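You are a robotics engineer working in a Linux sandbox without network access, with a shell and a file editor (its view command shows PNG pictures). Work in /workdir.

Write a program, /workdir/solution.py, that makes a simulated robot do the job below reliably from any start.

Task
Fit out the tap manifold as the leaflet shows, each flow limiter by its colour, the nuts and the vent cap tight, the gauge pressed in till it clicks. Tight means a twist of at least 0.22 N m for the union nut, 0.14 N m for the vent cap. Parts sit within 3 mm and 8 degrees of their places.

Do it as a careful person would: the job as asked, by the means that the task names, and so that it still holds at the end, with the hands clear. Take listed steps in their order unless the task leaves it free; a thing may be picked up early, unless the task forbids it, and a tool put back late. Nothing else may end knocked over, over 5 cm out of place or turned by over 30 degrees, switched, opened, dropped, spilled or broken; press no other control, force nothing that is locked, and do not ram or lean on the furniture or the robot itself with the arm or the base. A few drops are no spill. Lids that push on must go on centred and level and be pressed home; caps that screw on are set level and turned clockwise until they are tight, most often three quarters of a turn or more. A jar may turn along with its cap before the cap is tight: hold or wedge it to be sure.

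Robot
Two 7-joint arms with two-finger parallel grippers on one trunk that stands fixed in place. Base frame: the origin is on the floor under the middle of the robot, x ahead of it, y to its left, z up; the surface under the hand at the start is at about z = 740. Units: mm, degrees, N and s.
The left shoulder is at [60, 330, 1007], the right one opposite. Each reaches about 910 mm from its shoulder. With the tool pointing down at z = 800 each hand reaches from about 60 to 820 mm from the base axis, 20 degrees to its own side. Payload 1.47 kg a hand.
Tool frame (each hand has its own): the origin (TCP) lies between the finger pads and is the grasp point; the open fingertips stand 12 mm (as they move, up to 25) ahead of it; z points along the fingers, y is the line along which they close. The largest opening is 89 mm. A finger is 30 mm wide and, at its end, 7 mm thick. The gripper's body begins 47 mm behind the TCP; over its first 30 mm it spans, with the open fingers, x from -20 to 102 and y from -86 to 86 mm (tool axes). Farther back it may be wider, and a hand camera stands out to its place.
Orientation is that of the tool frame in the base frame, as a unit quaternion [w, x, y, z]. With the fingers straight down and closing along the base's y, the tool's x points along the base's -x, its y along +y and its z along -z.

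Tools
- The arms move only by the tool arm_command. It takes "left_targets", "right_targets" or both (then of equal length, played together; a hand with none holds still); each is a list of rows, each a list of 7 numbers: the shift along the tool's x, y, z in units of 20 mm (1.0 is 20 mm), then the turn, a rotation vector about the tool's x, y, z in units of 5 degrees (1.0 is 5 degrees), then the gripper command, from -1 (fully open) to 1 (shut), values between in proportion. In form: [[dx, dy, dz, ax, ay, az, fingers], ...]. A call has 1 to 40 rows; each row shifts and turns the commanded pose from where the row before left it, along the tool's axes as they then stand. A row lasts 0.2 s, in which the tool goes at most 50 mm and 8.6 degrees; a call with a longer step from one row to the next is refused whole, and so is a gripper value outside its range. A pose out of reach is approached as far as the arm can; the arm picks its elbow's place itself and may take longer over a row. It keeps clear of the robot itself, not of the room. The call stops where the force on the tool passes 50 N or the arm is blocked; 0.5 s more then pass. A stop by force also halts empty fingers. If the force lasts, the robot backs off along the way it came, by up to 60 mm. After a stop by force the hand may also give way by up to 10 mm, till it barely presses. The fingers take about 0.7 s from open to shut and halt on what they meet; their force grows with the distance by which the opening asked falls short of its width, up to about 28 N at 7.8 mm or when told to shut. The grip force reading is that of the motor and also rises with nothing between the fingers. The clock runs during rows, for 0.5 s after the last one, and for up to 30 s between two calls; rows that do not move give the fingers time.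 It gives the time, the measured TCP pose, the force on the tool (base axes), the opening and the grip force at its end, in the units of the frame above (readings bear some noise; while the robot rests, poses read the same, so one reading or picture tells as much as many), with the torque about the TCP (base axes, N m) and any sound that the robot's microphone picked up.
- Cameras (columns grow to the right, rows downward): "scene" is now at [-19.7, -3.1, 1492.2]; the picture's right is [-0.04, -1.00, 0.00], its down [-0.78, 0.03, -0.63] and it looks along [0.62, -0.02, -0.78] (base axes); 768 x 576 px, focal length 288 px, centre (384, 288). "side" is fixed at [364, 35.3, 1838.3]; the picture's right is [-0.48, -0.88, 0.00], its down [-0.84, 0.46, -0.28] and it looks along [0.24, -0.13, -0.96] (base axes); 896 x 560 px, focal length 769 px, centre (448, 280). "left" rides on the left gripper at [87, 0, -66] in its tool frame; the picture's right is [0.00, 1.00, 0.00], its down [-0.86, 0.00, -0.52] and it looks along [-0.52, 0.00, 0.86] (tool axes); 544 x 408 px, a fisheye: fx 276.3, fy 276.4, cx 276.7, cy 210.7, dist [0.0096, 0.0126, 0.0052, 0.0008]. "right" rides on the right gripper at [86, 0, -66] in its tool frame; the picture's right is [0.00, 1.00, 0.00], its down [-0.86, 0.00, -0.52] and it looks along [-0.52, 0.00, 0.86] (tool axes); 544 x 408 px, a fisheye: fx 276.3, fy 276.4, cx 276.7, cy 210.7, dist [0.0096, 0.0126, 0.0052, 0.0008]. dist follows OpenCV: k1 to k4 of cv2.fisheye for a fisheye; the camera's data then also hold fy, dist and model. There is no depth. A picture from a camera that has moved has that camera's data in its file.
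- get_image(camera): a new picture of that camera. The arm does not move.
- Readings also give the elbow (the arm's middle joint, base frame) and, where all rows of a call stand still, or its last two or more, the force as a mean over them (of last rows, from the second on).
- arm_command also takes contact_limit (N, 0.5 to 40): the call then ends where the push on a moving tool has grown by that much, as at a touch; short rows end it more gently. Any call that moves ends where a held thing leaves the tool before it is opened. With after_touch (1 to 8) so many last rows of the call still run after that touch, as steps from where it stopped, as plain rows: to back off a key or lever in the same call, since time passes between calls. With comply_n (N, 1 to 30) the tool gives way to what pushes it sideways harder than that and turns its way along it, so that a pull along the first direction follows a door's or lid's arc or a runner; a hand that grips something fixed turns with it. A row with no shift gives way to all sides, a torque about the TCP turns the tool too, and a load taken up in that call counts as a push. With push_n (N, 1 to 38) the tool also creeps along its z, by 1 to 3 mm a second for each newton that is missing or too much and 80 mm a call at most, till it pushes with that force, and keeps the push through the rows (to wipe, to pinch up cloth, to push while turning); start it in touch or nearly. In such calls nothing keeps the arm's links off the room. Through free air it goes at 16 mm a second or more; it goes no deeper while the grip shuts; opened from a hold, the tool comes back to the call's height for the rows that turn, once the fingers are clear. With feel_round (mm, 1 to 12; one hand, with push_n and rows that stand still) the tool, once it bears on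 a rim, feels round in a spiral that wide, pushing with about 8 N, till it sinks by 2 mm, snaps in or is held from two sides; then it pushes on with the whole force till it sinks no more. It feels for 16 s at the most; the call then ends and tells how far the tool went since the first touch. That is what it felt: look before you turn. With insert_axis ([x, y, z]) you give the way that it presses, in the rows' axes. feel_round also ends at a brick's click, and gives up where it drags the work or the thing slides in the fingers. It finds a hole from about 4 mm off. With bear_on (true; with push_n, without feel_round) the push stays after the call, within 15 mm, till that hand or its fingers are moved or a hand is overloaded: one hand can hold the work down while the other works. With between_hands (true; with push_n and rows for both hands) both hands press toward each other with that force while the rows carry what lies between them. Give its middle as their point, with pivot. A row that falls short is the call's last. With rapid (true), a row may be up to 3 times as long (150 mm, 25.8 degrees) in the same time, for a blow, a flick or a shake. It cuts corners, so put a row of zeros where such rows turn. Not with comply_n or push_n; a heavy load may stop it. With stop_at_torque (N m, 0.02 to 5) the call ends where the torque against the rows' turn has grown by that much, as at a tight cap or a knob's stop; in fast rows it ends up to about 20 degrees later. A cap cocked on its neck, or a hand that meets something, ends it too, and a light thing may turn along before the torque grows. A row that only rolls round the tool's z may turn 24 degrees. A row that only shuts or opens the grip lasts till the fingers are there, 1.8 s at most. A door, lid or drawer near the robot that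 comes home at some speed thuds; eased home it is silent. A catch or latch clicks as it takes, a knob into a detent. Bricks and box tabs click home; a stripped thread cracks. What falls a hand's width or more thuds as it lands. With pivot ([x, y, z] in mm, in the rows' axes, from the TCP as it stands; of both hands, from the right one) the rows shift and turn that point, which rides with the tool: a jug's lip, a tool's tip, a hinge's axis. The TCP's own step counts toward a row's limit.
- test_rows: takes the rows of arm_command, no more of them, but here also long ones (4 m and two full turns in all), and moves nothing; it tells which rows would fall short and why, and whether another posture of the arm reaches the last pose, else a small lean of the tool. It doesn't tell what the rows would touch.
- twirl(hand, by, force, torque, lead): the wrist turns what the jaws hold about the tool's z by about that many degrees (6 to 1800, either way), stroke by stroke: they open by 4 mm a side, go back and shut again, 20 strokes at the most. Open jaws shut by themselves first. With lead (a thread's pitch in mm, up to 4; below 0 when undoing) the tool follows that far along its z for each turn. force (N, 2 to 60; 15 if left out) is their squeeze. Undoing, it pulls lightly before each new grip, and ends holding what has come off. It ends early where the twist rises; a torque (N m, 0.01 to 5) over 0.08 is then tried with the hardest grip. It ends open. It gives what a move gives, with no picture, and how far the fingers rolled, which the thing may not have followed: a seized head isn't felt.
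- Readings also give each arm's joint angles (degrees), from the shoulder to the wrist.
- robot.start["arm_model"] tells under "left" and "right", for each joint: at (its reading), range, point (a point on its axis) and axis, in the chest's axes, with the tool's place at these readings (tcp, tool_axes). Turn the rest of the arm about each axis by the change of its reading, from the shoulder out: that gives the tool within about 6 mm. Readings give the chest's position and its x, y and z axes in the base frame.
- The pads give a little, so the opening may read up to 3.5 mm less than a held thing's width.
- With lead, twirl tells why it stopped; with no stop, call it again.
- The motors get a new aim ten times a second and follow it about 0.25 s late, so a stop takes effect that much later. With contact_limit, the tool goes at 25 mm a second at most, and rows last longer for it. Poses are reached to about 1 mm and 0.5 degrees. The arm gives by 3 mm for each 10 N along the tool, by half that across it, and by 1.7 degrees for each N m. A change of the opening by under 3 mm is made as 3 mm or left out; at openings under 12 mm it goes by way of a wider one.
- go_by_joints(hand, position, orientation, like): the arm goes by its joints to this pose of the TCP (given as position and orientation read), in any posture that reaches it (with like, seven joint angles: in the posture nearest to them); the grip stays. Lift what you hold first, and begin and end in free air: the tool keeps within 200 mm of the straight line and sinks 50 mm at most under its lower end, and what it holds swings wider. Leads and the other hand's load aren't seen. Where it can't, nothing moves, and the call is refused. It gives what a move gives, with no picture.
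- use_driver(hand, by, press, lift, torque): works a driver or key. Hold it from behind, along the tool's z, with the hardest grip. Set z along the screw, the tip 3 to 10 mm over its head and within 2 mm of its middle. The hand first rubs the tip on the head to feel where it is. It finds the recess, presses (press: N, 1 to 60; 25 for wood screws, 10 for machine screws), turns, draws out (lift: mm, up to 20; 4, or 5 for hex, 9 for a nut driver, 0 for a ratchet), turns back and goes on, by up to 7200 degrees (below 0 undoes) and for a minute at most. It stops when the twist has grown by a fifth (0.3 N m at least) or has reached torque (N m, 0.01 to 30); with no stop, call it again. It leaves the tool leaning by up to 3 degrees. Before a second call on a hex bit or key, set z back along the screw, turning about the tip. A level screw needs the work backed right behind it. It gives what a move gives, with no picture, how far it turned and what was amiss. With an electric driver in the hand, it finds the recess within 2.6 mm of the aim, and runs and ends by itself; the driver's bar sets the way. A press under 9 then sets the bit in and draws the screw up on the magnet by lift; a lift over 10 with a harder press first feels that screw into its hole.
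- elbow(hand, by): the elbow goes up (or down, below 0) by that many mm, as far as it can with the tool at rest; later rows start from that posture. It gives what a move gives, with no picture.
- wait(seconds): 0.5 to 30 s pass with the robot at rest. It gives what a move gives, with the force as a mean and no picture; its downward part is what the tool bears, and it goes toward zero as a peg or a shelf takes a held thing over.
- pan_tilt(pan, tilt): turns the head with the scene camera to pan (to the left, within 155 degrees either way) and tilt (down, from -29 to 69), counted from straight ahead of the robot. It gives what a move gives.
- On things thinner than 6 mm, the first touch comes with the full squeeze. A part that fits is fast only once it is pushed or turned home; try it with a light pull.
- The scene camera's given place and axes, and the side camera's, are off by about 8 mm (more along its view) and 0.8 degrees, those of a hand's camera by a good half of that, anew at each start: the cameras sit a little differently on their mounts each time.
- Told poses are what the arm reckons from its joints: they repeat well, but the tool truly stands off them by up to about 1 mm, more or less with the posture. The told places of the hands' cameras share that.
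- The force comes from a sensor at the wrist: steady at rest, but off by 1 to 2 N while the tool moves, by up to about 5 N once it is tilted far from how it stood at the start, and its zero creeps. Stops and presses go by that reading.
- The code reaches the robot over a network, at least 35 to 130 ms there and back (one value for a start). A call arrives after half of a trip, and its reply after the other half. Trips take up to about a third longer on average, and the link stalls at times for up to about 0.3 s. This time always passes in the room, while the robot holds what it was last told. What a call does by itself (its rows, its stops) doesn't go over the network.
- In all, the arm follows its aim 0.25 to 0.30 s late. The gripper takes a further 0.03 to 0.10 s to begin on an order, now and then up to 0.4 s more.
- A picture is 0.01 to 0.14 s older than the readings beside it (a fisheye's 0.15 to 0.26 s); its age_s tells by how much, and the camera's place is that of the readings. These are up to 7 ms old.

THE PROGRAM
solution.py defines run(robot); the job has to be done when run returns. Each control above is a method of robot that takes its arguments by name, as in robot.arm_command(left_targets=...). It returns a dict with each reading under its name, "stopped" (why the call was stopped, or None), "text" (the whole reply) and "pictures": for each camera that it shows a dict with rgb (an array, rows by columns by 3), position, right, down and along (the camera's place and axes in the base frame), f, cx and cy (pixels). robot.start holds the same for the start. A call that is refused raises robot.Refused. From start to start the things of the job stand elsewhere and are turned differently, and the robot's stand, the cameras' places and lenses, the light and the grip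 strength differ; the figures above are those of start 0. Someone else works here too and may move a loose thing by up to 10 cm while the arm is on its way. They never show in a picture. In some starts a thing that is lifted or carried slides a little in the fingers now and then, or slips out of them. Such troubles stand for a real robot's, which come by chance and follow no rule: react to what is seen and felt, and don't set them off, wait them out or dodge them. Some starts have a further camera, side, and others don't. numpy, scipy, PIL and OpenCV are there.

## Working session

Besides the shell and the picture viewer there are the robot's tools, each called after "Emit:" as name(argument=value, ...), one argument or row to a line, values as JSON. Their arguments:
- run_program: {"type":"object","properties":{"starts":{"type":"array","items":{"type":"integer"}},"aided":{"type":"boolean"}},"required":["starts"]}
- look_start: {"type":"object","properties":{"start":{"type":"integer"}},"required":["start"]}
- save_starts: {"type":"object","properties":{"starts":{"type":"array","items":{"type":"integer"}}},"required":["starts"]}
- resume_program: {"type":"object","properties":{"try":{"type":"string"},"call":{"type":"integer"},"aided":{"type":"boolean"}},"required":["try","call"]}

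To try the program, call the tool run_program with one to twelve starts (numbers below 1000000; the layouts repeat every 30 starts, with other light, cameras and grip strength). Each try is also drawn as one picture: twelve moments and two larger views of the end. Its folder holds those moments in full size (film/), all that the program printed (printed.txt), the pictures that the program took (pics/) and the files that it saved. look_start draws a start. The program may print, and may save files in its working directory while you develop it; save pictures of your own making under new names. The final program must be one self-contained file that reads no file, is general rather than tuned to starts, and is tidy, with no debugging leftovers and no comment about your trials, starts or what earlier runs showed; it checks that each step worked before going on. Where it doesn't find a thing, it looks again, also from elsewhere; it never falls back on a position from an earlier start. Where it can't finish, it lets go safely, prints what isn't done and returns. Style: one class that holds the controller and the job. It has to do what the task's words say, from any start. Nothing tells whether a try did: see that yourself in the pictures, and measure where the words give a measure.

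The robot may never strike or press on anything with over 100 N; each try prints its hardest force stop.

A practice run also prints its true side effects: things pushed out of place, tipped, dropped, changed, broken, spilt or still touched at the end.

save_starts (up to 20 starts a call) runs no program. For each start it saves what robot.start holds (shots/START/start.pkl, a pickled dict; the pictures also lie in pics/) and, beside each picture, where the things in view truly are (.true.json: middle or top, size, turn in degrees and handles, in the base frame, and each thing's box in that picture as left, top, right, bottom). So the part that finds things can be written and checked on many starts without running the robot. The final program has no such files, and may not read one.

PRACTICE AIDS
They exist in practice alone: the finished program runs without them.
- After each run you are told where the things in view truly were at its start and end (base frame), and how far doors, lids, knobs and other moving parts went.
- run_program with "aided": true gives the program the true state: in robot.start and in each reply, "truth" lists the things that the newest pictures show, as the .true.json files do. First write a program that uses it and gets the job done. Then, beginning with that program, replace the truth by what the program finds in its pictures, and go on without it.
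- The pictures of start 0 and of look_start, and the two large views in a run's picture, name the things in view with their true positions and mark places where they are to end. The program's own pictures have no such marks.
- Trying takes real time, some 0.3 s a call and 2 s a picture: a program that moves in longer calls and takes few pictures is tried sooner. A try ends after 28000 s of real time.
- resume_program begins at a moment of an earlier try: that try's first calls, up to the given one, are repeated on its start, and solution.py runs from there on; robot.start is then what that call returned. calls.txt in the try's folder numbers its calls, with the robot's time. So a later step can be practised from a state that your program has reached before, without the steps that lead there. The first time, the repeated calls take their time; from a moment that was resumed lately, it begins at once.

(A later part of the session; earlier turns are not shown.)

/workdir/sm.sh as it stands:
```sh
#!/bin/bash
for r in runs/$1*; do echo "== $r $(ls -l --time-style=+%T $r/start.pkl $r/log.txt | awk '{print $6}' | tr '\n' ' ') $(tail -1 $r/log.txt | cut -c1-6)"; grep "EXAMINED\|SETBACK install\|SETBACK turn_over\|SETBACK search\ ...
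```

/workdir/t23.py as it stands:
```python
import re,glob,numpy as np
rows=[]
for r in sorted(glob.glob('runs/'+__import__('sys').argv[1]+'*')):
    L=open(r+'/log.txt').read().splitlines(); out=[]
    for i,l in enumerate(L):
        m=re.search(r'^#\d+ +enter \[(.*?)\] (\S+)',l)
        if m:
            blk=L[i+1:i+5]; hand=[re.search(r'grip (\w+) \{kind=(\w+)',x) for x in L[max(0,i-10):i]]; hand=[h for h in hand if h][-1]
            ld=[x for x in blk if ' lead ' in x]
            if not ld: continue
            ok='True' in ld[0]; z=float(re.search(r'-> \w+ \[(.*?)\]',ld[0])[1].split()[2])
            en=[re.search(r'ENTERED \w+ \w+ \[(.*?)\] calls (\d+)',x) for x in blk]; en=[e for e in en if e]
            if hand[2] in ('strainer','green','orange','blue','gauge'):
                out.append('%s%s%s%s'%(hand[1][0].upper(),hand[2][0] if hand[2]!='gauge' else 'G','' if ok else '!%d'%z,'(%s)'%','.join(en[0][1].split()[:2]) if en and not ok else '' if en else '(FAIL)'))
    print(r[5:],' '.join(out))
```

```bash
cd /workdir; ./sm.sh 033 | cut -c1-150 | uniq -f1; python t23.py 033
```

```text
== runs/033_start26 20:28:34 19:56:55  #1925 
#126   SETBACK install the strainer slipped in the fingers
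#203   ODD {'name': 'mesh strainer', 'centre': [829.0, 102.0, 748.0], 'size': [16.0, 16.0, 20.0], 'yaw': -136.0, 'tilt': 90, 'foot_top_z': [738.0, 757
#215   EXAMINED strainer v61-63 True [829.7 100.8 748. ] az 140 el 0 (mesh s [ 0.7 -1.2  0. ] tilt 90)
#236     EXAMINED strainer v64-66 True [789.6  59.6 748. ] az 150 el 0 (mesh s [ 0.6 -0.4  0. ] tilt 90)
#238   SETBACK turn_over the left hand did not get through
#250     EXAMINED strainer v67-67 False [791.  137.2 750. ] az 0 el 90
#326   ODD {'name': 'mesh strainer', 'centre': [818.0, 99.0, 748.0], 'size': [16.0, 16.0, 20.0], 'yaw': -157.0, 'tilt': 90, 'foot_top_z': [738.0, 757.
#341   EXAMINED strainer v92-94 True [817.8  98.2 748. ] az 119 el 0 (mesh s [-0.2 -0.8  0. ] tilt 90)
#377     EXAMINED strainer v96-99 True [470.3  88.9 748. ] az -120 el 0 (mesh s [-0.7 -1.1  0. ] tilt 91)
#407     EXAMINED strainer v101-104 True [496.   92.2 750. ] az 0 el 90 (mesh s [-1.  -0.8  0. ] tilt 0)
#505   SETBACK install the green slipped in the fingers
#584   ODD {'name': 'green flow limiter', 'centre': [573.0, -394.0, 748.0], 'size': [16.0, 16.0, 16.0], 'yaw': -33.0, 'tilt': 180, 'foot_top_z': [740.
#598   EXAMINED green v147-150 True [ 572.3 -392.9  748. ] az 0 el 90 (green  [-0.7  1.1  0. ] tilt 180)
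#695   SETBACK install the tail slipped in the fingers
#704   sits tail 1 {cost=0.00 hand=right tilt=15 yaw=33.07 goal_yaw=28.43} -> False
#783   ODD {'name': 'hose tail', 'centre': [565.0, 25.0, 750.0], 'size': [24.0, 24.0, 40.0], 'yaw': -137.0, 'tilt': 104, 'foot_top_z': [732.0, 767.0]}
#783   ODD {'name': 'green flow limiter', 'centre': [686.0, -188.0, 819.0], 'size': [16.0, 16.0, 16.0], 'yaw': -1.0, 'tilt': 180, 'foot_top_z': [811.0
#796   EXAMINED tail v196-199 True [566.3  25.4 750.5] az -50 el -14 (hose t [1.3 0.4 0.5] tilt 104)
#828     EXAMINED tail v201-204 True [553.9  33.  760. ] az 0 el 90 (hose t [-0.1 -1.   0. ] tilt 0)
#931   SETBACK install the nut slipped in the fingers
#940   sits nut 4 {cost=0.00 hand=right tilt=15 yaw=-11.44 goal_yaw=12.70} -> False
#1020   ODD {'name': 'green flow limiter', 'centre': [686.0, -188.0, 819.0], 'size': [16.0, 16.0, 16.0], 'yaw': 0.0, 'tilt': 180, 'foot_top_z': [811.0
#1020   ODD {'name': 'union nut', 'centre': [616.0, -126.0, 757.0], 'size': [34.0, 32.0, 25.0], 'yaw': -95.0, 'tilt': 90, 'foot_top_z': [734.0, 780.0]
#1038   EXAMINED nut v250-253 True [ 615.  -125.8  756.5] az 0 el 0 (union  [-1.   0.2 -0.5] tilt 90)
#1038     relay {kind=nut foot=[ 599.7 -101.2  740. ] axis=[0. 0. 1.] score=0.81}
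#1074         EXAMINED nut v256-259 True [470.5  -0.2 752.5] az 0 el 90 (union  [-0.5 -0.2  0.5] tilt 0)
#1081   SETBACK turn_over the fingers did not get hold of the nut
#1161   ODD {'name': 'green flow limiter', 'centre': [686.0, -188.0, 819.0], 'size': [16.0, 16.0, 16.0], 'yaw': 0.0, 'tilt': 180, 'foot_top_z': [811.0
#1161   ODD {'name': 'union nut', 'centre': [616.0, -132.0, 756.0], 'size': [34.0, 32.0, 25.0], 'yaw': -95.0, 'tilt': 90, 'foot_top_z': [735.0, 777.0]
#1177   EXAMINED nut v284-287 True [ 615.2 -131.5  756.5] az 180 el 0 (union  [-0.8  0.5  0.5] tilt 90)
#1210     EXAMINED nut v289-292 True [530.2 -88.2 752.5] az -180 el -90 (union  [0.2 1.8 0.5] tilt 180)
#1242     EXAMINED nut v294-297 True [497.5 119.5 756.5] az -19 el 0 (union  [-1.5 -0.5  0.5] tilt 90)
#1270     EXAMINED nut v299-302 True [500.5  89.8 752.5] az 0 el 90 (union  [-0.5 -0.2  0.5] tilt 0)
#1734   SETBACK install the cap slipped in the fingers
#1743   sits cap 5 {cost=0.00 hand=right tilt=15 yaw=2.22 goal_yaw=6.84} -> False
#1822   ODD {'name': 'green flow limiter', 'centre': [686.0, -189.0, 819.0], 'size': [16.0, 16.0, 16.0], 'yaw': 3.0, 'tilt': 180, 'foot_top_z': [811.0
#1838   EXAMINED cap v352-355 True [ 624.5 -260.5  749. ] az 0 el 90
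Setback: the cap does not sit at its place
The manifold is fitted out.
== runs/033_start27 20:11:53 19:56:32  #830  
#128   SETBACK install the strainer slipped in the fingers
#137   sits strainer 4 {cost=0.00 hand=right tilt=15 yaw=35.94 goal_yaw=24.94} -> False
#215   ODD {'name': 'mesh strainer', 'centre': [686.0, -37.0, 824.0], 'size': [16.0, 16.0, 20.0], 'yaw': -18.0, 'tilt': 72, 'foot_top_z': [810.0, 837.
#220   EXAMINED strainer v64-64 False [754.1 373.1 748. ] az 150 el 0
#317   ODD {'name': 'mesh strainer', 'centre': [686.0, -37.0, 824.0], 'size': [16.0, 16.0, 20.0], 'yaw': -18.0, 'tilt': 72, 'foot_top_z': [810.0, 837.
#330   SETBACK install the place for the strainer does not look right
#354   EXAMINED strainer v96-99 True [411.4 -88.4 750. ] az 0 el 90 (mesh s [0.4 0.6 0. ] tilt 0)
#366   SETBACK install the place for the strainer does not look right
#386   EXAMINED strainer v103-106 True [440.9 150.4 750. ] az 0 el 90 (mesh s [0.9 0.4 0. ] tilt 0)
#399   SETBACK install the place for the strainer does not look right
#421   EXAMINED strainer v110-113 True [ 440.6 -118.7  750. ] az 0 el 90 (mesh s [0.6 0.3 0. ] tilt 0)
#433   SETBACK install the place for the strainer does not look right
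#455   EXAMINED strainer v117-120 True [410.5 -89.8 750. ] az 0 el 90 (mesh s [-0.5  0.2  0. ] tilt 0)
#467   SETBACK install the place for the strainer does not look right
#488   EXAMINED strainer v124-127 True [ 439.3 -119.8  750. ] az 0 el 90 (mesh s [-0.7  0.2  0. ] tilt 0)
#500   SETBACK install the place for the strainer does not look right
#520   EXAMINED strainer v131-134 True [410. 150. 750.] az 0 el 90 (mesh s [-0. -0.  0.] tilt 0)
#535   SETBACK install the place for the strainer does not look right
#554   EXAMINED strainer v138-141 True [ 440.1 -118.9  750. ] az 0 el 90 (mesh s [0.1 0.1 0. ] tilt 0)
#569   SETBACK install the place for the strainer does not look right
#590   EXAMINED strainer v145-148 True [410.4 -90.3 750. ] az 0 el 90 (mesh s [-0.6  0.7  0. ] tilt 0)
#602   SETBACK install the place for the strainer does not look right
#625   EXAMINED strainer v152-155 True [ 440.3 -119.6  750. ] az 0 el 90 (mesh s [ 0.3 -0.6  0. ] tilt 0)
#637   SETBACK install the place for the strainer does not look right
#656   EXAMINED strainer v159-162 True [380.  -59.5 750. ] az 0 el 90 (mesh s [1.  0.5 0. ] tilt 0)
#671   SETBACK install the place for the strainer does not look right
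#692   EXAMINED strainer v166-169 True [411.1 -90.3 750. ] az 0 el 90 (mesh s [ 0.1 -0.3  0. ] tilt 0)
#706   SETBACK install the place for the strainer does not look right
#727   EXAMINED strainer v173-176 True [ 440.4 -120.3  750. ] az 0 el 90 (mesh s [ 0.4 -0.3  0. ] tilt 0)
#739   SETBACK install the place for the strainer does not look right
#761   EXAMINED strainer v180-183 True [410.4 -89.7 750. ] az 0 el 90 (mesh s [-0.6  0.3  0. ] tilt 0)
#773   SETBACK install the place for the strainer does not look right
#796   EXAMINED strainer v187-190 True [ 440.4 -119.   750. ] az 0 el 90 (mesh s [-0.6  1.   0. ] tilt 0)
#808   SETBACK install the place for the strainer does not look right
#830   EXAMINED strainer v194-197 True [ 441.6 -120.   750. ] az 0 el 90 (mesh s [-0.4  0.   0. ] tilt 0)
Setback: the place for the strainer does not look right
Not done: strainer at tap 1, strainer at tap 3, strainer at tap 4, green at tap 1, orange at tap 2, blue at tap 3, green at tap 4, tail at tap 1, tail
== runs/033_start28 20:23:57 19:56:32  #1580 
#127   SETBACK install the strainer slipped in the fingers
#136   sits strainer 2 {cost=0.00 hand=left tilt=15 yaw=-8.81 goal_yaw=-22.97} -> False
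#213   ODD {'name': 'mesh strainer', 'centre': [641.0, 62.0, 748.0], 'size': [16.0, 16.0, 20.0], 'yaw': -109.0, 'tilt': 90, 'foot_top_z': [738.0, 757.
#232   EXAMINED strainer v64-67 True [641.1  62.  748. ] az 160 el 0 (mesh s [0.1 0.  0. ] tilt 90)
#262     EXAMINED strainer v69-72 True [526.1 141.6 750. ] az 0 el 90 (mesh s [ 1.1 -1.4  0. ] tilt 0)
#358   SETBACK install the green slipped in the fingers
#455   EXAMINED green v115-118 True [ 593.6 -125.   748. ] az 0 el 90 (green  [ 0.6 -0.   0. ] tilt 0)
#556   SETBACK install the tail slipped in the fingers
#649   EXAMINED tail v161-164 True [692.3 323.3 760. ] az 0 el 90 (hose t [0.3 1.3 0. ] tilt 0)
#749   SETBACK install the nut slipped in the fingers
#828   ODD {'name': 'union nut', 'centre': [679.0, -168.0, 760.0], 'size': [34.0, 32.0, 25.0], 'yaw': -106.0, 'tilt': 59, 'foot_top_z': [740.0, 780.0]
#845   EXAMINED nut v207-210 True [ 682.4 -169.8  756.5] az 160 el 0 (union  [ 3.4 -1.8 -3.5] tilt 59)
#874     EXAMINED nut v212-215 True [550.2  51.6 752.5] az -180 el -90 (union  [ 1.2 -1.4  0.5] tilt 180)
#901     EXAMINED nut v217-220 True [528.1  62.3 756.5] az 40 el 0 (union  [ 1.1 -0.7  0.5] tilt 90)
#932     EXAMINED nut v222-225 True [529.2  59.3 752.5] az 0 el 90 (union  [1.2 0.3 0.5] tilt 0)
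#1340   SETBACK install the cap slipped in the fingers
#1351   sits cap 5 {cost=0.00 hand=right tilt=15 yaw=4.25 goal_yaw=14.51} -> False
#1446   EXAMINED cap v275-278 True [ 740.5 -236.8  753. ] az 100 el 0
#1474     EXAMINED cap v280-283 True [557.8  -2.2 749. ] az 0 el 90
Setback: the cap does not sit at its place
The manifold is fitted out.
== runs/033_start29 20:35:44 19:56:54  #2514 
#126   SETBACK install the strainer slipped in the fingers
#219   EXAMINED strainer v61-63 True [767.5  35.6 750. ] az 0 el 90 (mesh s [-0.5 -0.4  0. ] tilt 0)
#324   SETBACK install the green slipped in the fingers
#333   sits green 1 {cost=0.00 hand=left tilt=15 yaw=-39.70 goal_yaw=-19.51} -> False
#411   ODD {'name': 'green flow limiter', 'centre': [609.0, 50.0, 751.0], 'size': [16.0, 16.0, 16.0], 'yaw': -32.0, 'tilt': 135, 'foot_top_z': [738.0,
#426   EXAMINED green v109-112 True [607.9  49.3 748. ] az 130 el 0 (green  [-1.1 -0.7 -3. ] tilt 135)
#455     EXAMINED green v114-117 True [441.   90.4 748. ] az 140 el 0 (green  [-0.  -0.6 -2. ] tilt 134)
#462   SETBACK turn_over the fingers did not get hold of the green
#541   ODD {'name': 'green flow limiter', 'centre': [441.0, 90.0, 750.0], 'size': [16.0, 16.0, 16.0], 'yaw': 64.0, 'tilt': 134, 'foot_top_z': [738.0, 
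#558   EXAMINED green v142-145 True [439.7  89.9 748. ] az 140 el 0 (green  [-1.3 -0.1 -2. ] tilt 134)
#565   SETBACK turn_over the fingers did not get hold of the green
#644   ODD {'name': 'green flow limiter', 'centre': [440.0, 89.0, 750.0], 'size': [16.0, 16.0, 16.0], 'yaw': 65.0, 'tilt': 134, 'foot_top_z': [738.0, 
#662   EXAMINED green v170-173 True [439.2  89.2 748. ] az 150 el 0 (green  [-0.8  0.2 -2. ] tilt 134)
#669   SETBACK turn_over the fingers did not get hold of the green
#749   ODD {'name': 'green flow limiter', 'centre': [440.0, 89.0, 750.0], 'size': [16.0, 16.0, 16.0], 'yaw': 64.0, 'tilt': 134, 'foot_top_z': [738.0, 
#753   EXAMINED green v198-198 False [439.2  88.8 748. ] az 0 el 90 (green  [-0.8 -0.2 -2. ] tilt 134)
#771   EXAMINED green v199-202 True [439.2  89.3 748. ] az 140 el 0 (green  [-0.8  0.3 -2. ] tilt 134)
#778   SETBACK turn_over the fingers did not get hold of the green
#857   ODD {'name': 'green flow limiter', 'centre': [439.0, 88.0, 750.0], 'size': [16.0, 16.0, 16.0], 'yaw': 64.0, 'tilt': 134, 'foot_top_z': [738.0, 
#875   EXAMINED green v227-230 True [438.4  87.2 748. ] az 40 el 0 (green  [-0.6 -0.8 -2. ] tilt 134)
#906     EXAMINED green v232-235 True [381.7 -32.6 748. ] az 0 el 90 (green  [-1.3  0.4  0. ] tilt 180)
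#1006   SETBACK install the tail slipped in the fingers
#1015   sits tail 2 {cost=0.00 hand=right tilt=15 yaw=44.96 goal_yaw=30.76} -> False
#1094   ODD {'name': 'green flow limiter', 'centre': [685.0, 109.0, 819.0], 'size': [16.0, 16.0, 16.0], 'yaw': -8.0, 'tilt': 180, 'foot_top_z': [811.0
#1094   ODD {'name': 'hose tail', 'centre': [606.0, -2.0, 749.0], 'size': [24.0, 24.0, 40.0], 'yaw': 95.0, 'tilt': 103, 'foot_top_z': [729.0, 770.0]}
#1107   EXAMINED tail v281-284 True [597.4  -3.  760. ] az 0 el 90 (hose t [-8.6 -1.  11. ] tilt 103)
#1132     EXAMINED tail v287-290 True [608.3  -2.3 750.5] az 0 el -14 (hose t [ 2.3 -0.3  1.5] tilt 103)
#1132   SETBACK install the tail is not as it was
#1134     relay {kind=nut foot=[585.6 -30.2 740. ] axis=[0. 0. 1.] score=0.77}
#1168         EXAMINED nut v293-296 True [379.6 -28.7 752.5] az 0 el 90 (union  [-1.4  0.3  0.5] tilt 0)
#1198     EXAMINED tail v298-301 True [ 501.6 -121.4  750.5] az 130 el -14 (hose t [-0.4  0.6  1.5] tilt 103)
#1210   SETBACK turn_over the tail slipped in the fingers
#1290   ODD {'name': 'green flow limiter', 'centre': [685.0, 109.0, 819.0], 'size': [16.0, 16.0, 16.0], 'yaw': -8.0, 'tilt': 180, 'foot_top_z': [811.0
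#1290   ODD {'name': 'hose tail', 'centre': [498.0, -39.0, 750.0], 'size': [24.0, 24.0, 40.0], 'yaw': 20.0, 'tilt': 104, 'foot_top_z': [729.0, 770.0]}
#1305   EXAMINED tail v327-330 True [498.  -39.4 750.5] az -90 el -14 (hose t [ 0.  -0.4  0.5] tilt 104)
#1310   SETBACK turn_over the fingers did not get hold of the tail
#1389   ODD {'name': 'green flow limiter', 'centre': [685.0, 109.0, 819.0], 'size': [16.0, 16.0, 16.0], 'yaw': -8.0, 'tilt': 180, 'foot_top_z': [811.0
#1389   ODD {'name': 'hose tail', 'centre': [498.0, -38.0, 749.0], 'size': [24.0, 24.0, 40.0], 'yaw': 18.0, 'tilt': 103, 'foot_top_z': [729.0, 770.0]}
#1407   EXAMINED tail v355-358 True [497.8 -39.6 750.5] az -90 el -14 (hose t [-0.2 -1.6  1.5] tilt 103)
#1413   SETBACK turn_over the fingers did not get hold of the tail
#1492   ODD {'name': 'green flow limiter', 'centre': [685.0, 109.0, 819.0], 'size': [16.0, 16.0, 16.0], 'yaw': -8.0, 'tilt': 180, 'foot_top_z': [811.0
#1492   ODD {'name': 'hose tail', 'centre': [509.0, -41.0, 750.0], 'size': [24.0, 24.0, 40.0], 'yaw': 23.0, 'tilt': 104, 'foot_top_z': [729.0, 770.0]}
#1508   EXAMINED tail v383-386 True [508.6 -42.5 750.5] az -90 el -14 (hose t [-0.4 -1.5  0.5] tilt 104)
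#1541     EXAMINED tail v388-391 True [375.   83.8 760. ] az 0 el 90 (hose t [-0.  -0.2  0. ] tilt 0)
#1643   SETBACK install the nut slipped in the fingers
#1721   ODD {'name': 'green flow limiter', 'centre': [685.0, 109.0, 819.0], 'size': [16.0, 16.0, 16.0], 'yaw': -7.0, 'tilt': 180, 'foot_top_z': [811.0
#1721   ODD {'name': 'union nut', 'centre': [612.0, -108.0, 756.0], 'size': [34.0, 32.0, 25.0], 'yaw': -41.0, 'tilt': 90, 'foot_top_z': [733.0, 779.0]
#1738   EXAMINED nut v434-437 True [ 611.2 -108.5  756.5] az 50 el 0 (union  [-0.8 -0.5  0.5] tilt 90)
#1770     EXAMINED nut v439-442 True [469.7 -30.4 756.5] az 50 el 0 (union  [-0.3 -0.4  0.5] tilt 90)
#1797     EXAMINED nut v444-447 True [500.    0.  752.5] az 0 el 90 (union  [-1.   0.   0.5] tilt 0)
#2165   SETBACK install the cap slipped in the fingers
#2174   sits cap 5 {cost=0.00 hand=right tilt=15 yaw=6.09 goal_yaw=15.57} -> False
#2253   ODD {'name': 'green flow limiter', 'centre': [685.0, 109.0, 819.0], 'size': [16.0, 16.0, 16.0], 'yaw': -8.0, 'tilt': 180, 'foot_top_z': [811.0
#2268   EXAMINED cap v497-500 True [487.1  13.8 749. ] az -180 el -90
#2277   SETBACK turn_over the cap slipped in the fingers
#2356   ODD {'name': 'green flow limiter', 'centre': [685.0, 109.0, 819.0], 'size': [16.0, 16.0, 16.0], 'yaw': -8.0, 'tilt': 180, 'foot_top_z': [811.0
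#2376   EXAMINED cap v526-529 True [510.9  22.5 753. ] az -69 el 0
#2408     EXAMINED cap v531-534 True [469.1  29.6 749. ] az 0 el 90
Setback: the cap slipped in the fingers
The manifold is fitted out.
== runs/033_start30 20:26:31 19:56:31  #1635 
#127   SETBACK install the strainer slipped in the fingers
#204   ODD {'name': 'mesh strainer', 'centre': [645.0, -31.0, 758.0], 'size': [16.0, 16.0, 20.0], 'yaw': -155.0, 'tilt': 0, 'foot_top_z': [748.0, 768.
#218   EXAMINED strainer v61-64 True [645.4 -32.2 757. ] az 0 el 90 (mesh s [ 0.4 -1.2 -1. ] tilt 0)
#317   SETBACK install the green slipped in the fingers
#395   ODD {'name': 'green flow limiter', 'centre': [545.0, -334.0, 748.0], 'size': [16.0, 16.0, 16.0], 'yaw': 177.0, 'tilt': 90, 'foot_top_z': [738.0
#412   EXAMINED green v107-110 True [ 545.9 -334.9  748. ] az 90 el 0 (green  [ 0.9 -0.9  0. ] tilt 90)
#440     EXAMINED green v112-115 True [469.7 -32.1 748. ] az 119 el 0 (green  [ 0.7 -2.1  0. ] tilt 90)
#473     EXAMINED green v117-120 True [493.8 -63.3 748. ] az 0 el 90 (green  [ 0.8 -1.3  0. ] tilt 180)
#571   SETBACK install the tail slipped in the fingers
#580   sits tail 2 {cost=0.00 hand=left tilt=15 yaw=-13.80 goal_yaw=-31.77} -> False
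#658   ODD {'name': 'hose tail', 'centre': [532.0, -7.0, 750.0], 'size': [24.0, 24.0, 40.0], 'yaw': -100.0, 'tilt': 104, 'foot_top_z': [732.0, 767.0]}
#658   ODD {'name': 'green flow limiter', 'centre': [686.0, 9.0, 819.0], 'size': [16.0, 16.0, 16.0], 'yaw': 81.0, 'tilt': 180, 'foot_top_z': [811.0, 8
#674   EXAMINED tail v166-169 True [533.   -9.5 750.5] az -10 el -14 (hose t [ 1.  -2.5  0.5] tilt 104)
#706     EXAMINED tail v171-174 True [432.8 -36.9 760. ] az 0 el 90 (hose t [ 0.8 -0.9  0. ] tilt 0)
#814   SETBACK install the nut slipped in the fingers
#823   sits nut 4 {cost=0.00 hand=right tilt=15 yaw=-9.93 goal_yaw=12.56} -> False
#903   ODD {'name': 'green flow limiter', 'centre': [685.0, 9.0, 819.0], 'size': [16.0, 16.0, 16.0], 'yaw': 81.0, 'tilt': 180, 'foot_top_z': [811.0, 8
#903   ODD {'name': 'union nut', 'centre': [601.0, -237.0, 756.0], 'size': [34.0, 32.0, 25.0], 'yaw': -57.0, 'tilt': 90, 'foot_top_z': [733.0, 779.0]}
#920   EXAMINED nut v220-223 True [ 602.5 -238.1  756.5] az -160 el 0 (union  [ 1.5 -1.1  0.5] tilt 90)
#953     EXAMINED nut v225-228 True [499.5 -31.6 752.5] az -180 el -90 (union  [ 0.5 -0.6  0.5] tilt 180)
#984     EXAMINED nut v230-233 True [500.7 -25.8 756.5] az -40 el 0 (union  [-0.3  0.2  0.5] tilt 90)
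#1017     EXAMINED nut v235-238 True [500.5 -31.  752.5] az 0 el 90 (union  [ 0.5 -1.   0.5] tilt 0)
#1375   SETBACK install the cap slipped in the fingers
#1454   ODD {'name': 'green flow limiter', 'centre': [685.0, 9.0, 819.0], 'size': [16.0, 16.0, 16.0], 'yaw': 81.0, 'tilt': 180, 'foot_top_z': [811.0, 
#1468   EXAMINED cap v285-288 True [ 620.2 -286.3  749. ] az -180 el -90
#1504     EXAMINED cap v290-293 True [469.1  -1.4 753. ] az 40 el 0
#1533     EXAMINED cap v295-298 True [529.4 -32.5 749. ] az 0 el 90
Setback: the cap slipped in the fingers
The manifold is fitted out.
== runs/033_start31 20:28:08 19:56:54  #1896 
#127   SETBACK install the strainer slipped in the fingers
#220   EXAMINED strainer v61-64 True [744.3 340.2 750. ] az 0 el 90 (mesh s [ 1.3 -1.8  0. ] tilt 0)
#232   SETBACK install the strainer slipped in the fingers
#311   ODD {'name': 'mesh strainer', 'centre': [510.0, 137.0, 748.0], 'size': [16.0, 16.0, 20.0], 'yaw': -106.0, 'tilt': 90, 'foot_top_z': [738.0, 757
#330   EXAMINED strainer v91-94 True [509.7 136.3 748. ] az -19 el 0 (mesh s [-0.3 -0.7  0. ] tilt 90)
#358     EXAMINED strainer v96-99 True [405.3   3.8 750. ] az 0 el 90 (mesh s [ 0.3 -0.2  0. ] tilt 0)
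#368   SETBACK install the fingers did not get hold of the strainer
#465   EXAMINED strainer v125-128 True [658.5 238.2 750. ] az 0 el 90 (mesh s [-0.5  0.2  0. ] tilt 0)
#481   SETBACK install the left hand did not get through
#503   EXAMINED strainer v132-135 True [410.9 149.6 750. ] az 0 el 90 (mesh s [-0.1 -1.4  0. ] tilt 0)
#510   sits strainer 2 {cost=3.16 hand=left tilt=25 yaw=-44.72 goal_yaw=-24.71} -> False
#606   SETBACK install the orange slipped in the fingers
#685   ODD {'name': 'orange flow limiter', 'centre': [623.0, -39.0, 748.0], 'size': [16.0, 16.0, 16.0], 'yaw': 9.0, 'tilt': 90, 'foot_top_z': [737.0, 
#701   EXAMINED orange v180-183 True [622.2 -40.2 748. ] az 100 el 0 (orange [-0.8 -1.2  0. ] tilt 90)
#737     EXAMINED orange v185-188 True [437.3  -1.7 748. ] az 130 el 0 (orange [-0.7 -0.7  0. ] tilt 90)
#766     EXAMINED orange v190-193 True [435.7  25.2 748. ] az 0 el 90 (orange [-1.3 -0.8  0. ] tilt 180)
#867   SETBACK install the tail slipped in the fingers
#945   ODD {'name': 'orange flow limiter', 'centre': [686.0, 43.0, 819.0], 'size': [16.0, 16.0, 16.0], 'yaw': 149.0, 'tilt': 180, 'foot_top_z': [811.0
#963   EXAMINED tail v236-239 True [623.5 283.4 760. ] az 0 el 90 (hose t [-0.5 -0.6  0. ] tilt 0)
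#1002   SETBACK install the tail slipped in the fingers
#1011   sits tail 1 {cost=0.00 hand=left tilt=15 yaw=3.25 goal_yaw=-19.53} -> False
#1089   ODD {'name': 'orange flow limiter', 'centre': [686.0, 43.0, 819.0], 'size': [16.0, 16.0, 16.0], 'yaw': 149.0, 'tilt': 180, 'foot_top_z': [811.
#1089   ODD {'name': 'hose tail', 'centre': [652.0, 122.0, 768.0], 'size': [24.0, 24.0, 40.0], 'yaw': -119.0, 'tilt': 0, 'foot_top_z': [748.0, 788.0]}
#1110   EXAMINED tail v273-276 True [651.2 120.7 767. ] az 0 el 90 (hose t [-0.8 -1.3 -1. ] tilt 0)
#1202   SETBACK install the nut slipped in the fingers
#1211   sits nut 4 {cost=0.00 hand=right tilt=15 yaw=4.49 goal_yaw=20.95} -> False
#1290   ODD {'name': 'orange flow limiter', 'centre': [686.0, 43.0, 819.0], 'size': [16.0, 16.0, 16.0], 'yaw': 150.0, 'tilt': 180, 'foot_top_z': [811.
#1303   EXAMINED nut v319-322 True [551.  -71.6 752.5] az 0 el 90 (union  [-1.  -1.6  0.5] tilt 0)
#1685   SETBACK install the cap slipped in the fingers
#1694   sits cap 5 {cost=0.00 hand=right tilt=15 yaw=5.80 goal_yaw=15.51} -> False
#1773   ODD {'name': 'orange flow limiter', 'centre': [685.0, 43.0, 819.0], 'size': [16.0, 16.0, 16.0], 'yaw': 150.0, 'tilt': 180, 'foot_top_z': [811.
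#1789   EXAMINED cap v372-375 True [ 618.9 -192.5  749. ] az 0 el 90
Setback: the cap does not sit at its place
The manifold is fitted out.
== runs/033_start32 20:08:13 19:56:32  #703 s
#213   SETBACK install the green slipped in the fingers
#222   sits green 4 {cost=0.00 hand=right tilt=15 yaw=2.98 goal_yaw=21.10} -> False
#301   ODD {'name': 'green flow limiter', 'centre': [687.0, -87.0, 821.0], 'size': [16.0, 16.0, 16.0], 'yaw': 84.0, 'tilt': 43, 'foot_top_z': [808.0, 
#417     sits strainer 4 {cost=0.01 hand=right tilt=15 yaw=19.69 goal_yaw=21.10} -> False
#417   SETBACK install the strainer has left its place
#439   EXAMINED green v113-116 True [438.6  31.2 748. ] az 0 el 90 (green  [-0.4  0.2  0. ] tilt 0)
#516   ODD {'name': 'green flow limiter', 'centre': [687.0, -87.0, 821.0], 'size': [16.0, 16.0, 16.0], 'yaw': 84.0, 'tilt': 43, 'foot_top_z': [808.0, 
#596   EXAMINED strainer v165-165 False [562.5 511.5 748. ] az 150 el 0
#599   EXAMINED strainer v166-166 False [555.3 508.5 748. ] az 20 el 0
#617   EXAMINED green v167-170 True [552.3 569.  748. ] az 59 el 0
#692   ODD {'name': 'green flow limiter', 'centre': [687.0, -87.0, 821.0], 'size': [16.0, 16.0, 16.0], 'yaw': 84.0, 'tilt': 43, 'foot_top_z': [808.0, 
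#697   EXAMINED strainer v195-195 False [571.  500.2 748. ] az 90 el 0
#700   EXAMINED strainer v196-196 False [571.1 500.4 748. ] az 90 el 0
#703   EXAMINED strainer v197-197 False [ 648.8 -186.4  757. ] az 0 el 90
Setback: the strainer has left its place
Not done: strainer at tap 4, green at tap 1, blue at tap 3, green at tap 4, tail at tap 1, tail at tap 2, tail at tap 3, tail at tap 4, nut at tap 1, 
== runs/033_start35 20:26:02 19:56:52  #1690 
#125   SETBACK install the strainer slipped in the fingers
#218   EXAMINED strainer v61-64 True [783.9 243.9 750. ] az 0 el 90 (mesh s [-0.1 -0.1  0. ] tilt 0)
#320   SETBACK install the orange slipped in the fingers
#415   EXAMINED orange v107-110 True [ 617.7 -292.8  748. ] az 0 el 90 (orange [ 0.7 -1.8  0. ] tilt 0)
#493   SETBACK install the green slipped in the fingers
#571   ODD {'name': 'green flow limiter', 'centre': [565.0, 124.0, 748.0], 'size': [16.0, 16.0, 16.0], 'yaw': 177.0, 'tilt': 180, 'foot_top_z': [740.0
#587   EXAMINED green v149-152 True [565.5 122.4 748. ] az 0 el 90 (green  [ 0.5 -1.6  0. ] tilt 180)
#625   SETBACK install the tail slipped in the fingers
#634   sits tail 2 {cost=0.00 hand=left tilt=15 yaw=4.38 goal_yaw=-20.74} -> False
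#712   ODD {'name': 'green flow limiter', 'centre': [686.0, 159.0, 819.0], 'size': [16.0, 16.0, 16.0], 'yaw': -140.0, 'tilt': 180, 'foot_top_z': [811.
#712   ODD {'name': 'hose tail', 'centre': [543.0, 108.0, 750.0], 'size': [24.0, 24.0, 40.0], 'yaw': -147.0, 'tilt': 104, 'foot_top_z': [732.0, 767.0]
#730   EXAMINED tail v186-189 True [542.6 106.3 750.5] az 180 el -14 (hose t [-0.4 -1.7  0.5] tilt 104)
#763     EXAMINED tail v191-194 True [469.7 -30.4 750.5] az 140 el -14 (hose t [-0.3  0.6  1.5] tilt 103)
#797     EXAMINED tail v196-199 True [464.1 -36.8 760. ] az 0 el 90 (hose t [ 1.1 -0.8  0. ] tilt 0)
#895   SETBACK install the nut slipped in the fingers
#974   ODD {'name': 'green flow limiter', 'centre': [685.0, 159.0, 819.0], 'size': [16.0, 16.0, 16.0], 'yaw': -140.0, 'tilt': 180, 'foot_top_z': [811.
#974   ODD {'name': 'union nut', 'centre': [687.0, -310.0, 752.0], 'size': [34.0, 32.0, 25.0], 'yaw': 10.0, 'tilt': 180, 'foot_top_z': [740.0, 765.0]}
#988   EXAMINED nut v242-245 True [ 687.  -311.3  752.5] az -180 el -90 (union  [-0.  -1.3  0.5] tilt 180)
#1018     EXAMINED nut v247-250 True [500.   -2.5 756.5] az 40 el 0 (union  [ 0.  -1.5  0.5] tilt 90)
#1048     EXAMINED nut v252-255 True [470.8 -31.9 752.5] az 0 el 90 (union  [-0.2 -0.9  0.5] tilt 0)
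#1478   SETBACK install the cap slipped in the fingers
#1487   sits cap 5 {cost=0.00 hand=right tilt=15 yaw=18.65 goal_yaw=19.73} -> False
#1566   ODD {'name': 'green flow limiter', 'centre': [685.0, 159.0, 819.0], 'size': [16.0, 16.0, 16.0], 'yaw': -140.0, 'tilt': 180, 'foot_top_z': [811
#1584   EXAMINED cap v305-308 True [ 616.7 -119.7  749. ] az 0 el 90
Setback: the cap does not sit at its place
The manifold is fitted out.
033_start26 Rs Ls Rs Rs Rg Rb!846(-0.3,-0.3) Rg Lo
033_start27 Ls!852(-3.1,-0.3)
033_start28 Rs Ls Ls!853(-2.5,0.) Rs Ro Rb Rg Lg LG
033_start29 Ls Ls!853(-1.8,-0.1) Rs Ls Rg Rb Ro!850(0.9,0.4) Lg LG
033_start30 Rs!850(0.4,1.1) Rs!853(-1.4,1.7) Rs!853(-1.,1.9) Rs Rg Rg Ro Rb LG
033_start31 Ls Ls!853(-1.1,0.3) Rs Rs Rg Lg!850(-1.,0.5) Lb Ro LG!857(-0.6,0.8)
033_start32 Ls Rs Rs!854(-1.3,-0.2) Rs Ro
033_start35 Ls Ls Ls!852(-1.5,-0.1) Rs!852(-0.1,1.4) Ro Rg Lb Lg!851(-1.,1.) LG!860(1.6,-0.2)
```

```bash
cd /workdir && ls && wc -l src/*.py && cat mk.sh && cat src/a_head.py src/k_job.py
```

```text
__pycache__
base.py
cal0.py
cal1.py
d1.py
ds.py
e1.py
e10.py
e11.py
e2.py
e3.py
e4.py
e5.py
e6.py
e7.py
e8.py
e9.py
ed.py
geo.py
kin.py
m1.py
m2.py
m3.py
mk.sh
off.py
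p1.py
p10.py
p2.py
p3.py
p4.py
p5.py
p6.py
p7.py
p8.py
p9.py
pics
runs
s1.py
shots
show.py
sm.sh
solution.py
src
src_020
src_029
st.py
start0
t1.py
t10.py
t11.py
t12.py
t13.py
t14.py
t15.py
t16.py
t17.py
t18.py
t19.py
t2.py
t20.py
t21.py
t22.py
t23.py
t3.py
t4.py
t5.py
t6.py
t7.py
t8.py
t9.py
tmp
v.py
x1.py
x2.py
x3.py
x4.py
  102 src/a_head.py
   92 src/b_geometry.py
  124 src/c_pictures.py
  255 src/d_finding.py
  146 src/e_arms.py
  191 src/f_planning.py
   90 src/g_survey.py
  151 src/h_handling.py
  174 src/i_righting.py
   89 src/j_fastening.py
  128 src/k_job.py
  153 src/z_dev.py
 1695 total
#!/bin/bash
# ./mk.sh | ./mk.sh final | ./mk.sh RUN CALL
cd /workdir
if [ "$1" = final ]; then cat src/[a-y]_*.py > solution.py; else cat src/*.py > solution.py
python - "$@" <<'P' >> solution.py
import sys,pickle,zlib,base64
if len(sys.argv)>2:
    r,c=sys.argv[1],int(sys.argv[2]); st=pickle.load(open(f'runs/{r}/start.pkl','rb'))
    for p in st['pictures'].values(): p.pop('rgb',None)
    print('\nRESUME = %r'%base64.b64encode(zlib.compress(pickle.dumps((c,st,pickle.load(open(f'runs/{r}/state{c:04d}.pkl','rb')))))))
else: print('\nRESUME = None')
import os; print('UNTIL = %s' % os.environ.get('UNTIL',6)); print('DROPS = %r' % os.environ.get('DROPS','').split())
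P
fi; python -m py_compile solution.py; wc -l solution.py
"""Fits out the tap manifold: strainers, flow limiters, hose tails, union nuts, gauge, vent cap."""
import itertools
from types import SimpleNamespace

import cv2
import numpy as np
from scipy import ndimage
from scipy.optimize import least_squares
from scipy.spatial.transform import Rotation

UP = np.array([0.0, 0.0, 1.0])
SIDES = {'left': 1, 'right': -1}
TABLE, TRUNK = 740.0, 200.0
FULL_OPENING = 89.0
STILL = ((0, 0, 0), (0, 0, 0))
AREA = ((250, 960), (-560, 580))
COLOURS = {'green': 2, 'orange': 1, 'blue': 1}

# Hues as (direction, spread, full strength) of the log chroma (red, blue over green) less the table's.
HUES = {
    'steel': (27, 24, 0.17), 'brass': (-55, 30, 0.3), 'red': (3, 20, 0.7),
    'green': (-143, 35, 0.38), 'orange': (-40, 22, 0.62), 'blue': (108, 28, 0.45),
}

# body: cylinders as (bottom, top, radius); marks: circles on the top as (radius, brightening outward);
# under: such circles on the foot; grasp: height of the finger's lowest corner over the foot, and how far
# the axis lies ahead of it; lies: elevations of the axis when toppled; settles: the lean it rights by itself.
KINDS = {
    'strainer': SimpleNamespace(count=4, hue='steel', body=[(0, 20, 8)], marks=[(5.2, 1), (8, -1)], under=[],
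                                width=16, grasp=(9.5, 5), lies=(0,), settles=24),
    'tail': SimpleNamespace(count=4, hue='steel', body=[(0, 12, 12), (12, 40, 5.8)], marks=[(3.3, 1)], under=[],
                            width=12, grasp=(19, 6), lies=(-14,), settles=24),
    'nut': SimpleNamespace(count=4, hue='brass', body=[(0, 25, 16.5)], marks=[(6.5, 1), (16, -1)], under=[(12.7, 1)],
                           width=33, grasp=(6, 9), lies=(0,), settles=24),
    'gauge': SimpleNamespace(count=1, hue='white', body=[(0, 15, 5), (15, 26, 8.5), (26, 42, 22)], marks=[(20, -1)],
                             under=[], width=44, grasp=(27, 8), lies=(0, 33), settles=0),
    'cap': SimpleNamespace(count=1, hue='red', body=[(0, 18, 13)], marks=[(13, -1)], under=[(8.3, 1)],
                           width=26.5, grasp=(5, 8), lies=(0,), settles=24),
    **{colour: SimpleNamespace(count=count, hue=colour, body=[(0, 16, 8)], marks=[(3.6, -1), (5.2, 1)],
                               under=[(3.6, -1), (5.2, 1)], width=16, grasp=(7, 4), lies=(0,), settles=24)
       for colour, count in COLOURS.items()},
}
TOPPLED_HUES = {'strainer': 'white', 'tail': 'white', 'gauge': 'grey and brass'}

# Each kind at its socket, as heights over the socket's top: where its foot first has to find its way,
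# how far it is then led in, and where it comes to rest. guide: the circles to aim at, and their height.
FITS = {
    'strainer': SimpleNamespace(entry=0, led=-5, rest=-24, guide=([(8.85, 1)], 0)),
    'tail': SimpleNamespace(entry=12, led=5, rest=3, guide=([(3.6, -1), (5.2, 1)], 12)),
    'nut': SimpleNamespace(entry=43, led=12, rest=-6.5, guide=([(3.3, 1)], 43)),
    'gauge': SimpleNamespace(entry=0, led=-4, rest=-14.5, guide=([(6.0, 1)], 0)),
    'cap': SimpleNamespace(entry=4, led=4, rest=-6, guide=None),
    **{colour: SimpleNamespace(entry=0, led=-3, rest=-4, guide=([(8.85, 1)], 0)) for colour in COLOURS},
}
TIGHT = {'nut': 0.22, 'cap': 0.14}
TURNING_TILTS = (-22, -13, -4, 10, 25, 40, 52, 64)
LOOKING_ATTITUDES = [*itertools.product(range(-160, 161, 20), (0, 15)), *itertools.product((-20, 0, 20), (30, 45, 60))]
ENTRY_OFFSETS = ((0, 0, 0), (-0.8, 0, 0), (0, 0.8, 0), (0.8, 0, 0), (0, -0.8, 0))
LEAST_NOVELTY = (0.18, 0.12, 0.08, 0.05)
TWIST_MARGIN = 0.13
SPARE_MOVES = 30
APPROACH = 45.0
PUSH, WORK_SPOT = 55.0, (490, 0, 0)
THREAD_PITCH, THREAD_TURNS = 2.0, 3

# The manifold's sockets from the gauge's end on, with their heights over the table.
SOCKET_NAMES = ('the gauge port', 'tap 1', 'tap 2', 'tap 3', 'tap 4', 'the vent')
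SOCKET_PITCH = 66.0
SOCKET_HEIGHTS = (66.5, 75, 75, 75, 75, 64)
PORT_BORE, GAUGE_BORE, PLATE_HEIGHT = 8.85, 6.0, 7.0
LEAFLET_WIDTH, LEAFLET_LENGTH, LEAFLET_LEAN = 420.0, 303.0, 30.0
# Step 3 on the leaflet, from its foot's middle: the key's swatches and the limiters drawn over the four taps.
LEAFLET_KEY = {'blue': (135, 265), 'orange': (162, 265), 'green': (189, 265)}
LEAFLET_TAPS = ((105.5, 243), (123.5, 240.5), (142, 238), (160.5, 235.5))


class Setback(Exception):
    """A step did not work out."""


class Job:
    """The controller of both arms, the hand cameras' vision, and the job itself."""

    def __init__(self, robot):
        self.robot = robot
        self.reading = robot.start
        self.aim = {hand: self.pose(hand) for hand in SIDES}
        self.opening = dict.fromkeys(SIDES, FULL_OPENING)
        self.mounts = {hand: np.zeros(7) for hand in SIDES}
        self.drift = {hand: np.array([-0.6, 0, 0]) for hand in SIDES}
        self.lens_places = {hand: [] for hand in SIDES}
        self.parked = set()
        self.sounds = ''
        self.surveys = 0
        self.sockets = self.leaflet = self.colours = self.held = self.placed = None
        self.own_sockets = {}
        self.fitted = [[] for _ in SOCKET_HEIGHTS]
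        self.parts = []
        self.scenery = np.empty((0, 3))
        self.first_views, self.first_places, self.phantoms = [], [], []
        self.unrest, self.random = 0, np.random.default_rng(0)

    # ---------------------------------------------------------------- the job

    def sits(self, kind, socket, plan):
        """Looks, if need be twice, whether a part of this kind sits at the socket."""
        spec, (_, shoulder, radius) = KINDS[kind], self.widest(kind)
        foot = self.own_sockets[plan.hand][socket] + (FITS[kind].rest + 4 * (kind in TIGHT)) * UP
        top = foot + self.height(kind) * UP
        self.use(plan.hand)
        for yaw, height in ((plan.goal_yaw, 135), (self.bearing(plan.hand, foot), 160)):
            if view := self.look_at(plan.hand, top, yaw, min(plan.tilt, 27), height):
                hue = self.hue(view, spec.hue)
                score, _ = self.match_circles(view, top, spec.marks, 2.25, hue if kind in TIGHT else None)
                tint, = self.sample(view, [foot + shoulder * UP + self.circle(0.74 * radius)], hue)
                if score > 0.33 and tint.mean() > (0 if kind == 'strainer' else 0.7):
                    return True
        return False

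    def install(self, part, socket):
        """Brings an upright part to its socket and lets go of it there, or first to a better place on the table."""
        kind, plan = part.kind, self.plan_carry(part, socket)
        if plan.cost > 12 + 2 * self.unrest and not (plan.cost < np.inf and self.roomy(part)):
            return self.relay(part)
        self.pick(part, plan)
        target = self.aim_at(socket, plan)
        self.placed = SimpleNamespace(kind=kind, socket=socket, plan=plan, tries=0, turned=0, clicked=False)
        place = self.enter(target, plan.goal_yaw)
        if kind in TIGHT:
            self.start_thread(place)
        elif kind == 'gauge':
            self.press_home(place)
        else:
            self.release()

    def secure(self):
        """Checks the part that was last brought to a socket, makes it fast, and counts it as fitted."""
        kind, socket, plan = self.placed.kind, self.placed.socket, self.placed.plan
        self.placed.tries += 1
        if self.placed.tries > 3 or not self.sits(kind, socket, plan):
            self.placed = None
            raise Setback(f'the {kind} does not sit at its place')
        if kind in TIGHT:
            self.screw_tight(kind, socket)
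        elif kind == 'gauge' and not self.placed.clicked:
            top = self.own_sockets[plan.hand][socket]
            gauge = SimpleNamespace(kind=kind, foot=top + (FITS[kind].rest + 3) * UP, axis=UP)
            self.fingers(plan.hand, KINDS[kind].width + 12)
            self.grip(plan.hand, gauge, *self.grasp_pose(kind, gauge.foot, plan.goal_yaw, plan.tilt),
                      KINDS[kind].width, plan.tilt)
            self.press_home(top)
        self.fitted[socket].append(kind)
        self.placed, self.unrest = None, 0

    def roomy(self, part):
        """Whether the part stands about as well as a relay would put it."""
        return self.apart(self.free_spots(self.obstacles(but=part))[:30], part.foot).min() < 25

    def next_pair(self, wanted):
        """A part and its socket: paired from left to right, toppled parts first, then the farthest."""
        pairs = []
        for kind in sorted(set(wanted.values())):
            sockets = sorted((socket for socket in wanted if wanted[socket] == kind), key=lambda i: self.sockets[i, 1])
            pairs += zip(sorted((part for part in self.parts if part.kind == kind), key=lambda part: part.foot[1]), sockets)
        return max(pairs, key=lambda pair: (pair[0].axis[2] < 0.9, pair[0].foot[0]), default=(None, None))

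    def steps(self):
        """What is left of each of the leaflet's steps, as the kind that it puts at each socket."""
        taps = range(1, 5)
        steps = [dict.fromkeys(taps, 'strainer'), dict(zip(taps, self.colours or ['limiter'] * 4)),
                 dict.fromkeys(taps, 'tail'), dict.fromkeys(taps, 'nut'), {0: 'gauge'}, {5: 'cap'}]
        steps = [{socket: kind for socket, kind in step.items() if kind not in self.fitted[socket]} for step in steps]
        return list(filter(None, steps))

    def fit_out(self):
        """Works through the steps in their order; after a setback it finds and rights what went astray."""
        searches = most_fitted = idle = 0
        while self.steps() and idle < SPARE_MOVES:
            part, socket = self.next_pair(self.steps()[0])
            searches = searches if self.missing() and self.placed is None else 0
            try:
                if self.held is not None:
                    self.set_down()
                elif self.placed is not None:
                    self.secure()
                elif self.missing() and searches < (1 if part else len(LEAST_NOVELTY)):
                    searches += 1
                    self.search(LEAST_NOVELTY[searches - 1])
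                elif part is None:
                    return
                elif part.axis[2] < 0.9:
                    self.turn_over(part)
                else:
                    self.install(part, socket)
            except Setback as setback:
                self.unrest = min(self.unrest + 1, 4)
                self.get_clear(setback)
            idle += 1
            if sum(map(len, self.fitted)) > most_fitted:
                most_fitted, idle = sum(map(len, self.fitted)), 0

    def attempt(self, action, *arguments):
        """Tries an action up to three times; tells whether it worked."""
        for _ in range(3):
            try:
                action(*arguments)
                return True
            except Setback as setback:
                self.get_clear(setback)
        return False

    def finish(self):
        """Puts down what is still held, takes the hands clear, and tells what is not done."""
        self.attempt(lambda: self.held is None or self.set_down())
        for hand in SIDES:
            self.attempt(self.park, hand)
        undone = [f'{kind} at {SOCKET_NAMES[socket]}' for step in self.steps() for socket, kind in step.items()]
        print('Not done: ' + ', '.join(undone) if undone else 'The manifold is fitted out.')

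    def run(self):
        for hand in SIDES:
            self.unwind(hand)
        self.parked = set(SIDES)
        if self.attempt(self.get_bearings) and self.attempt(self.read_leaflet):
            self.fit_out()
        self.finish()


def run(robot):
    Job(robot).run()
```

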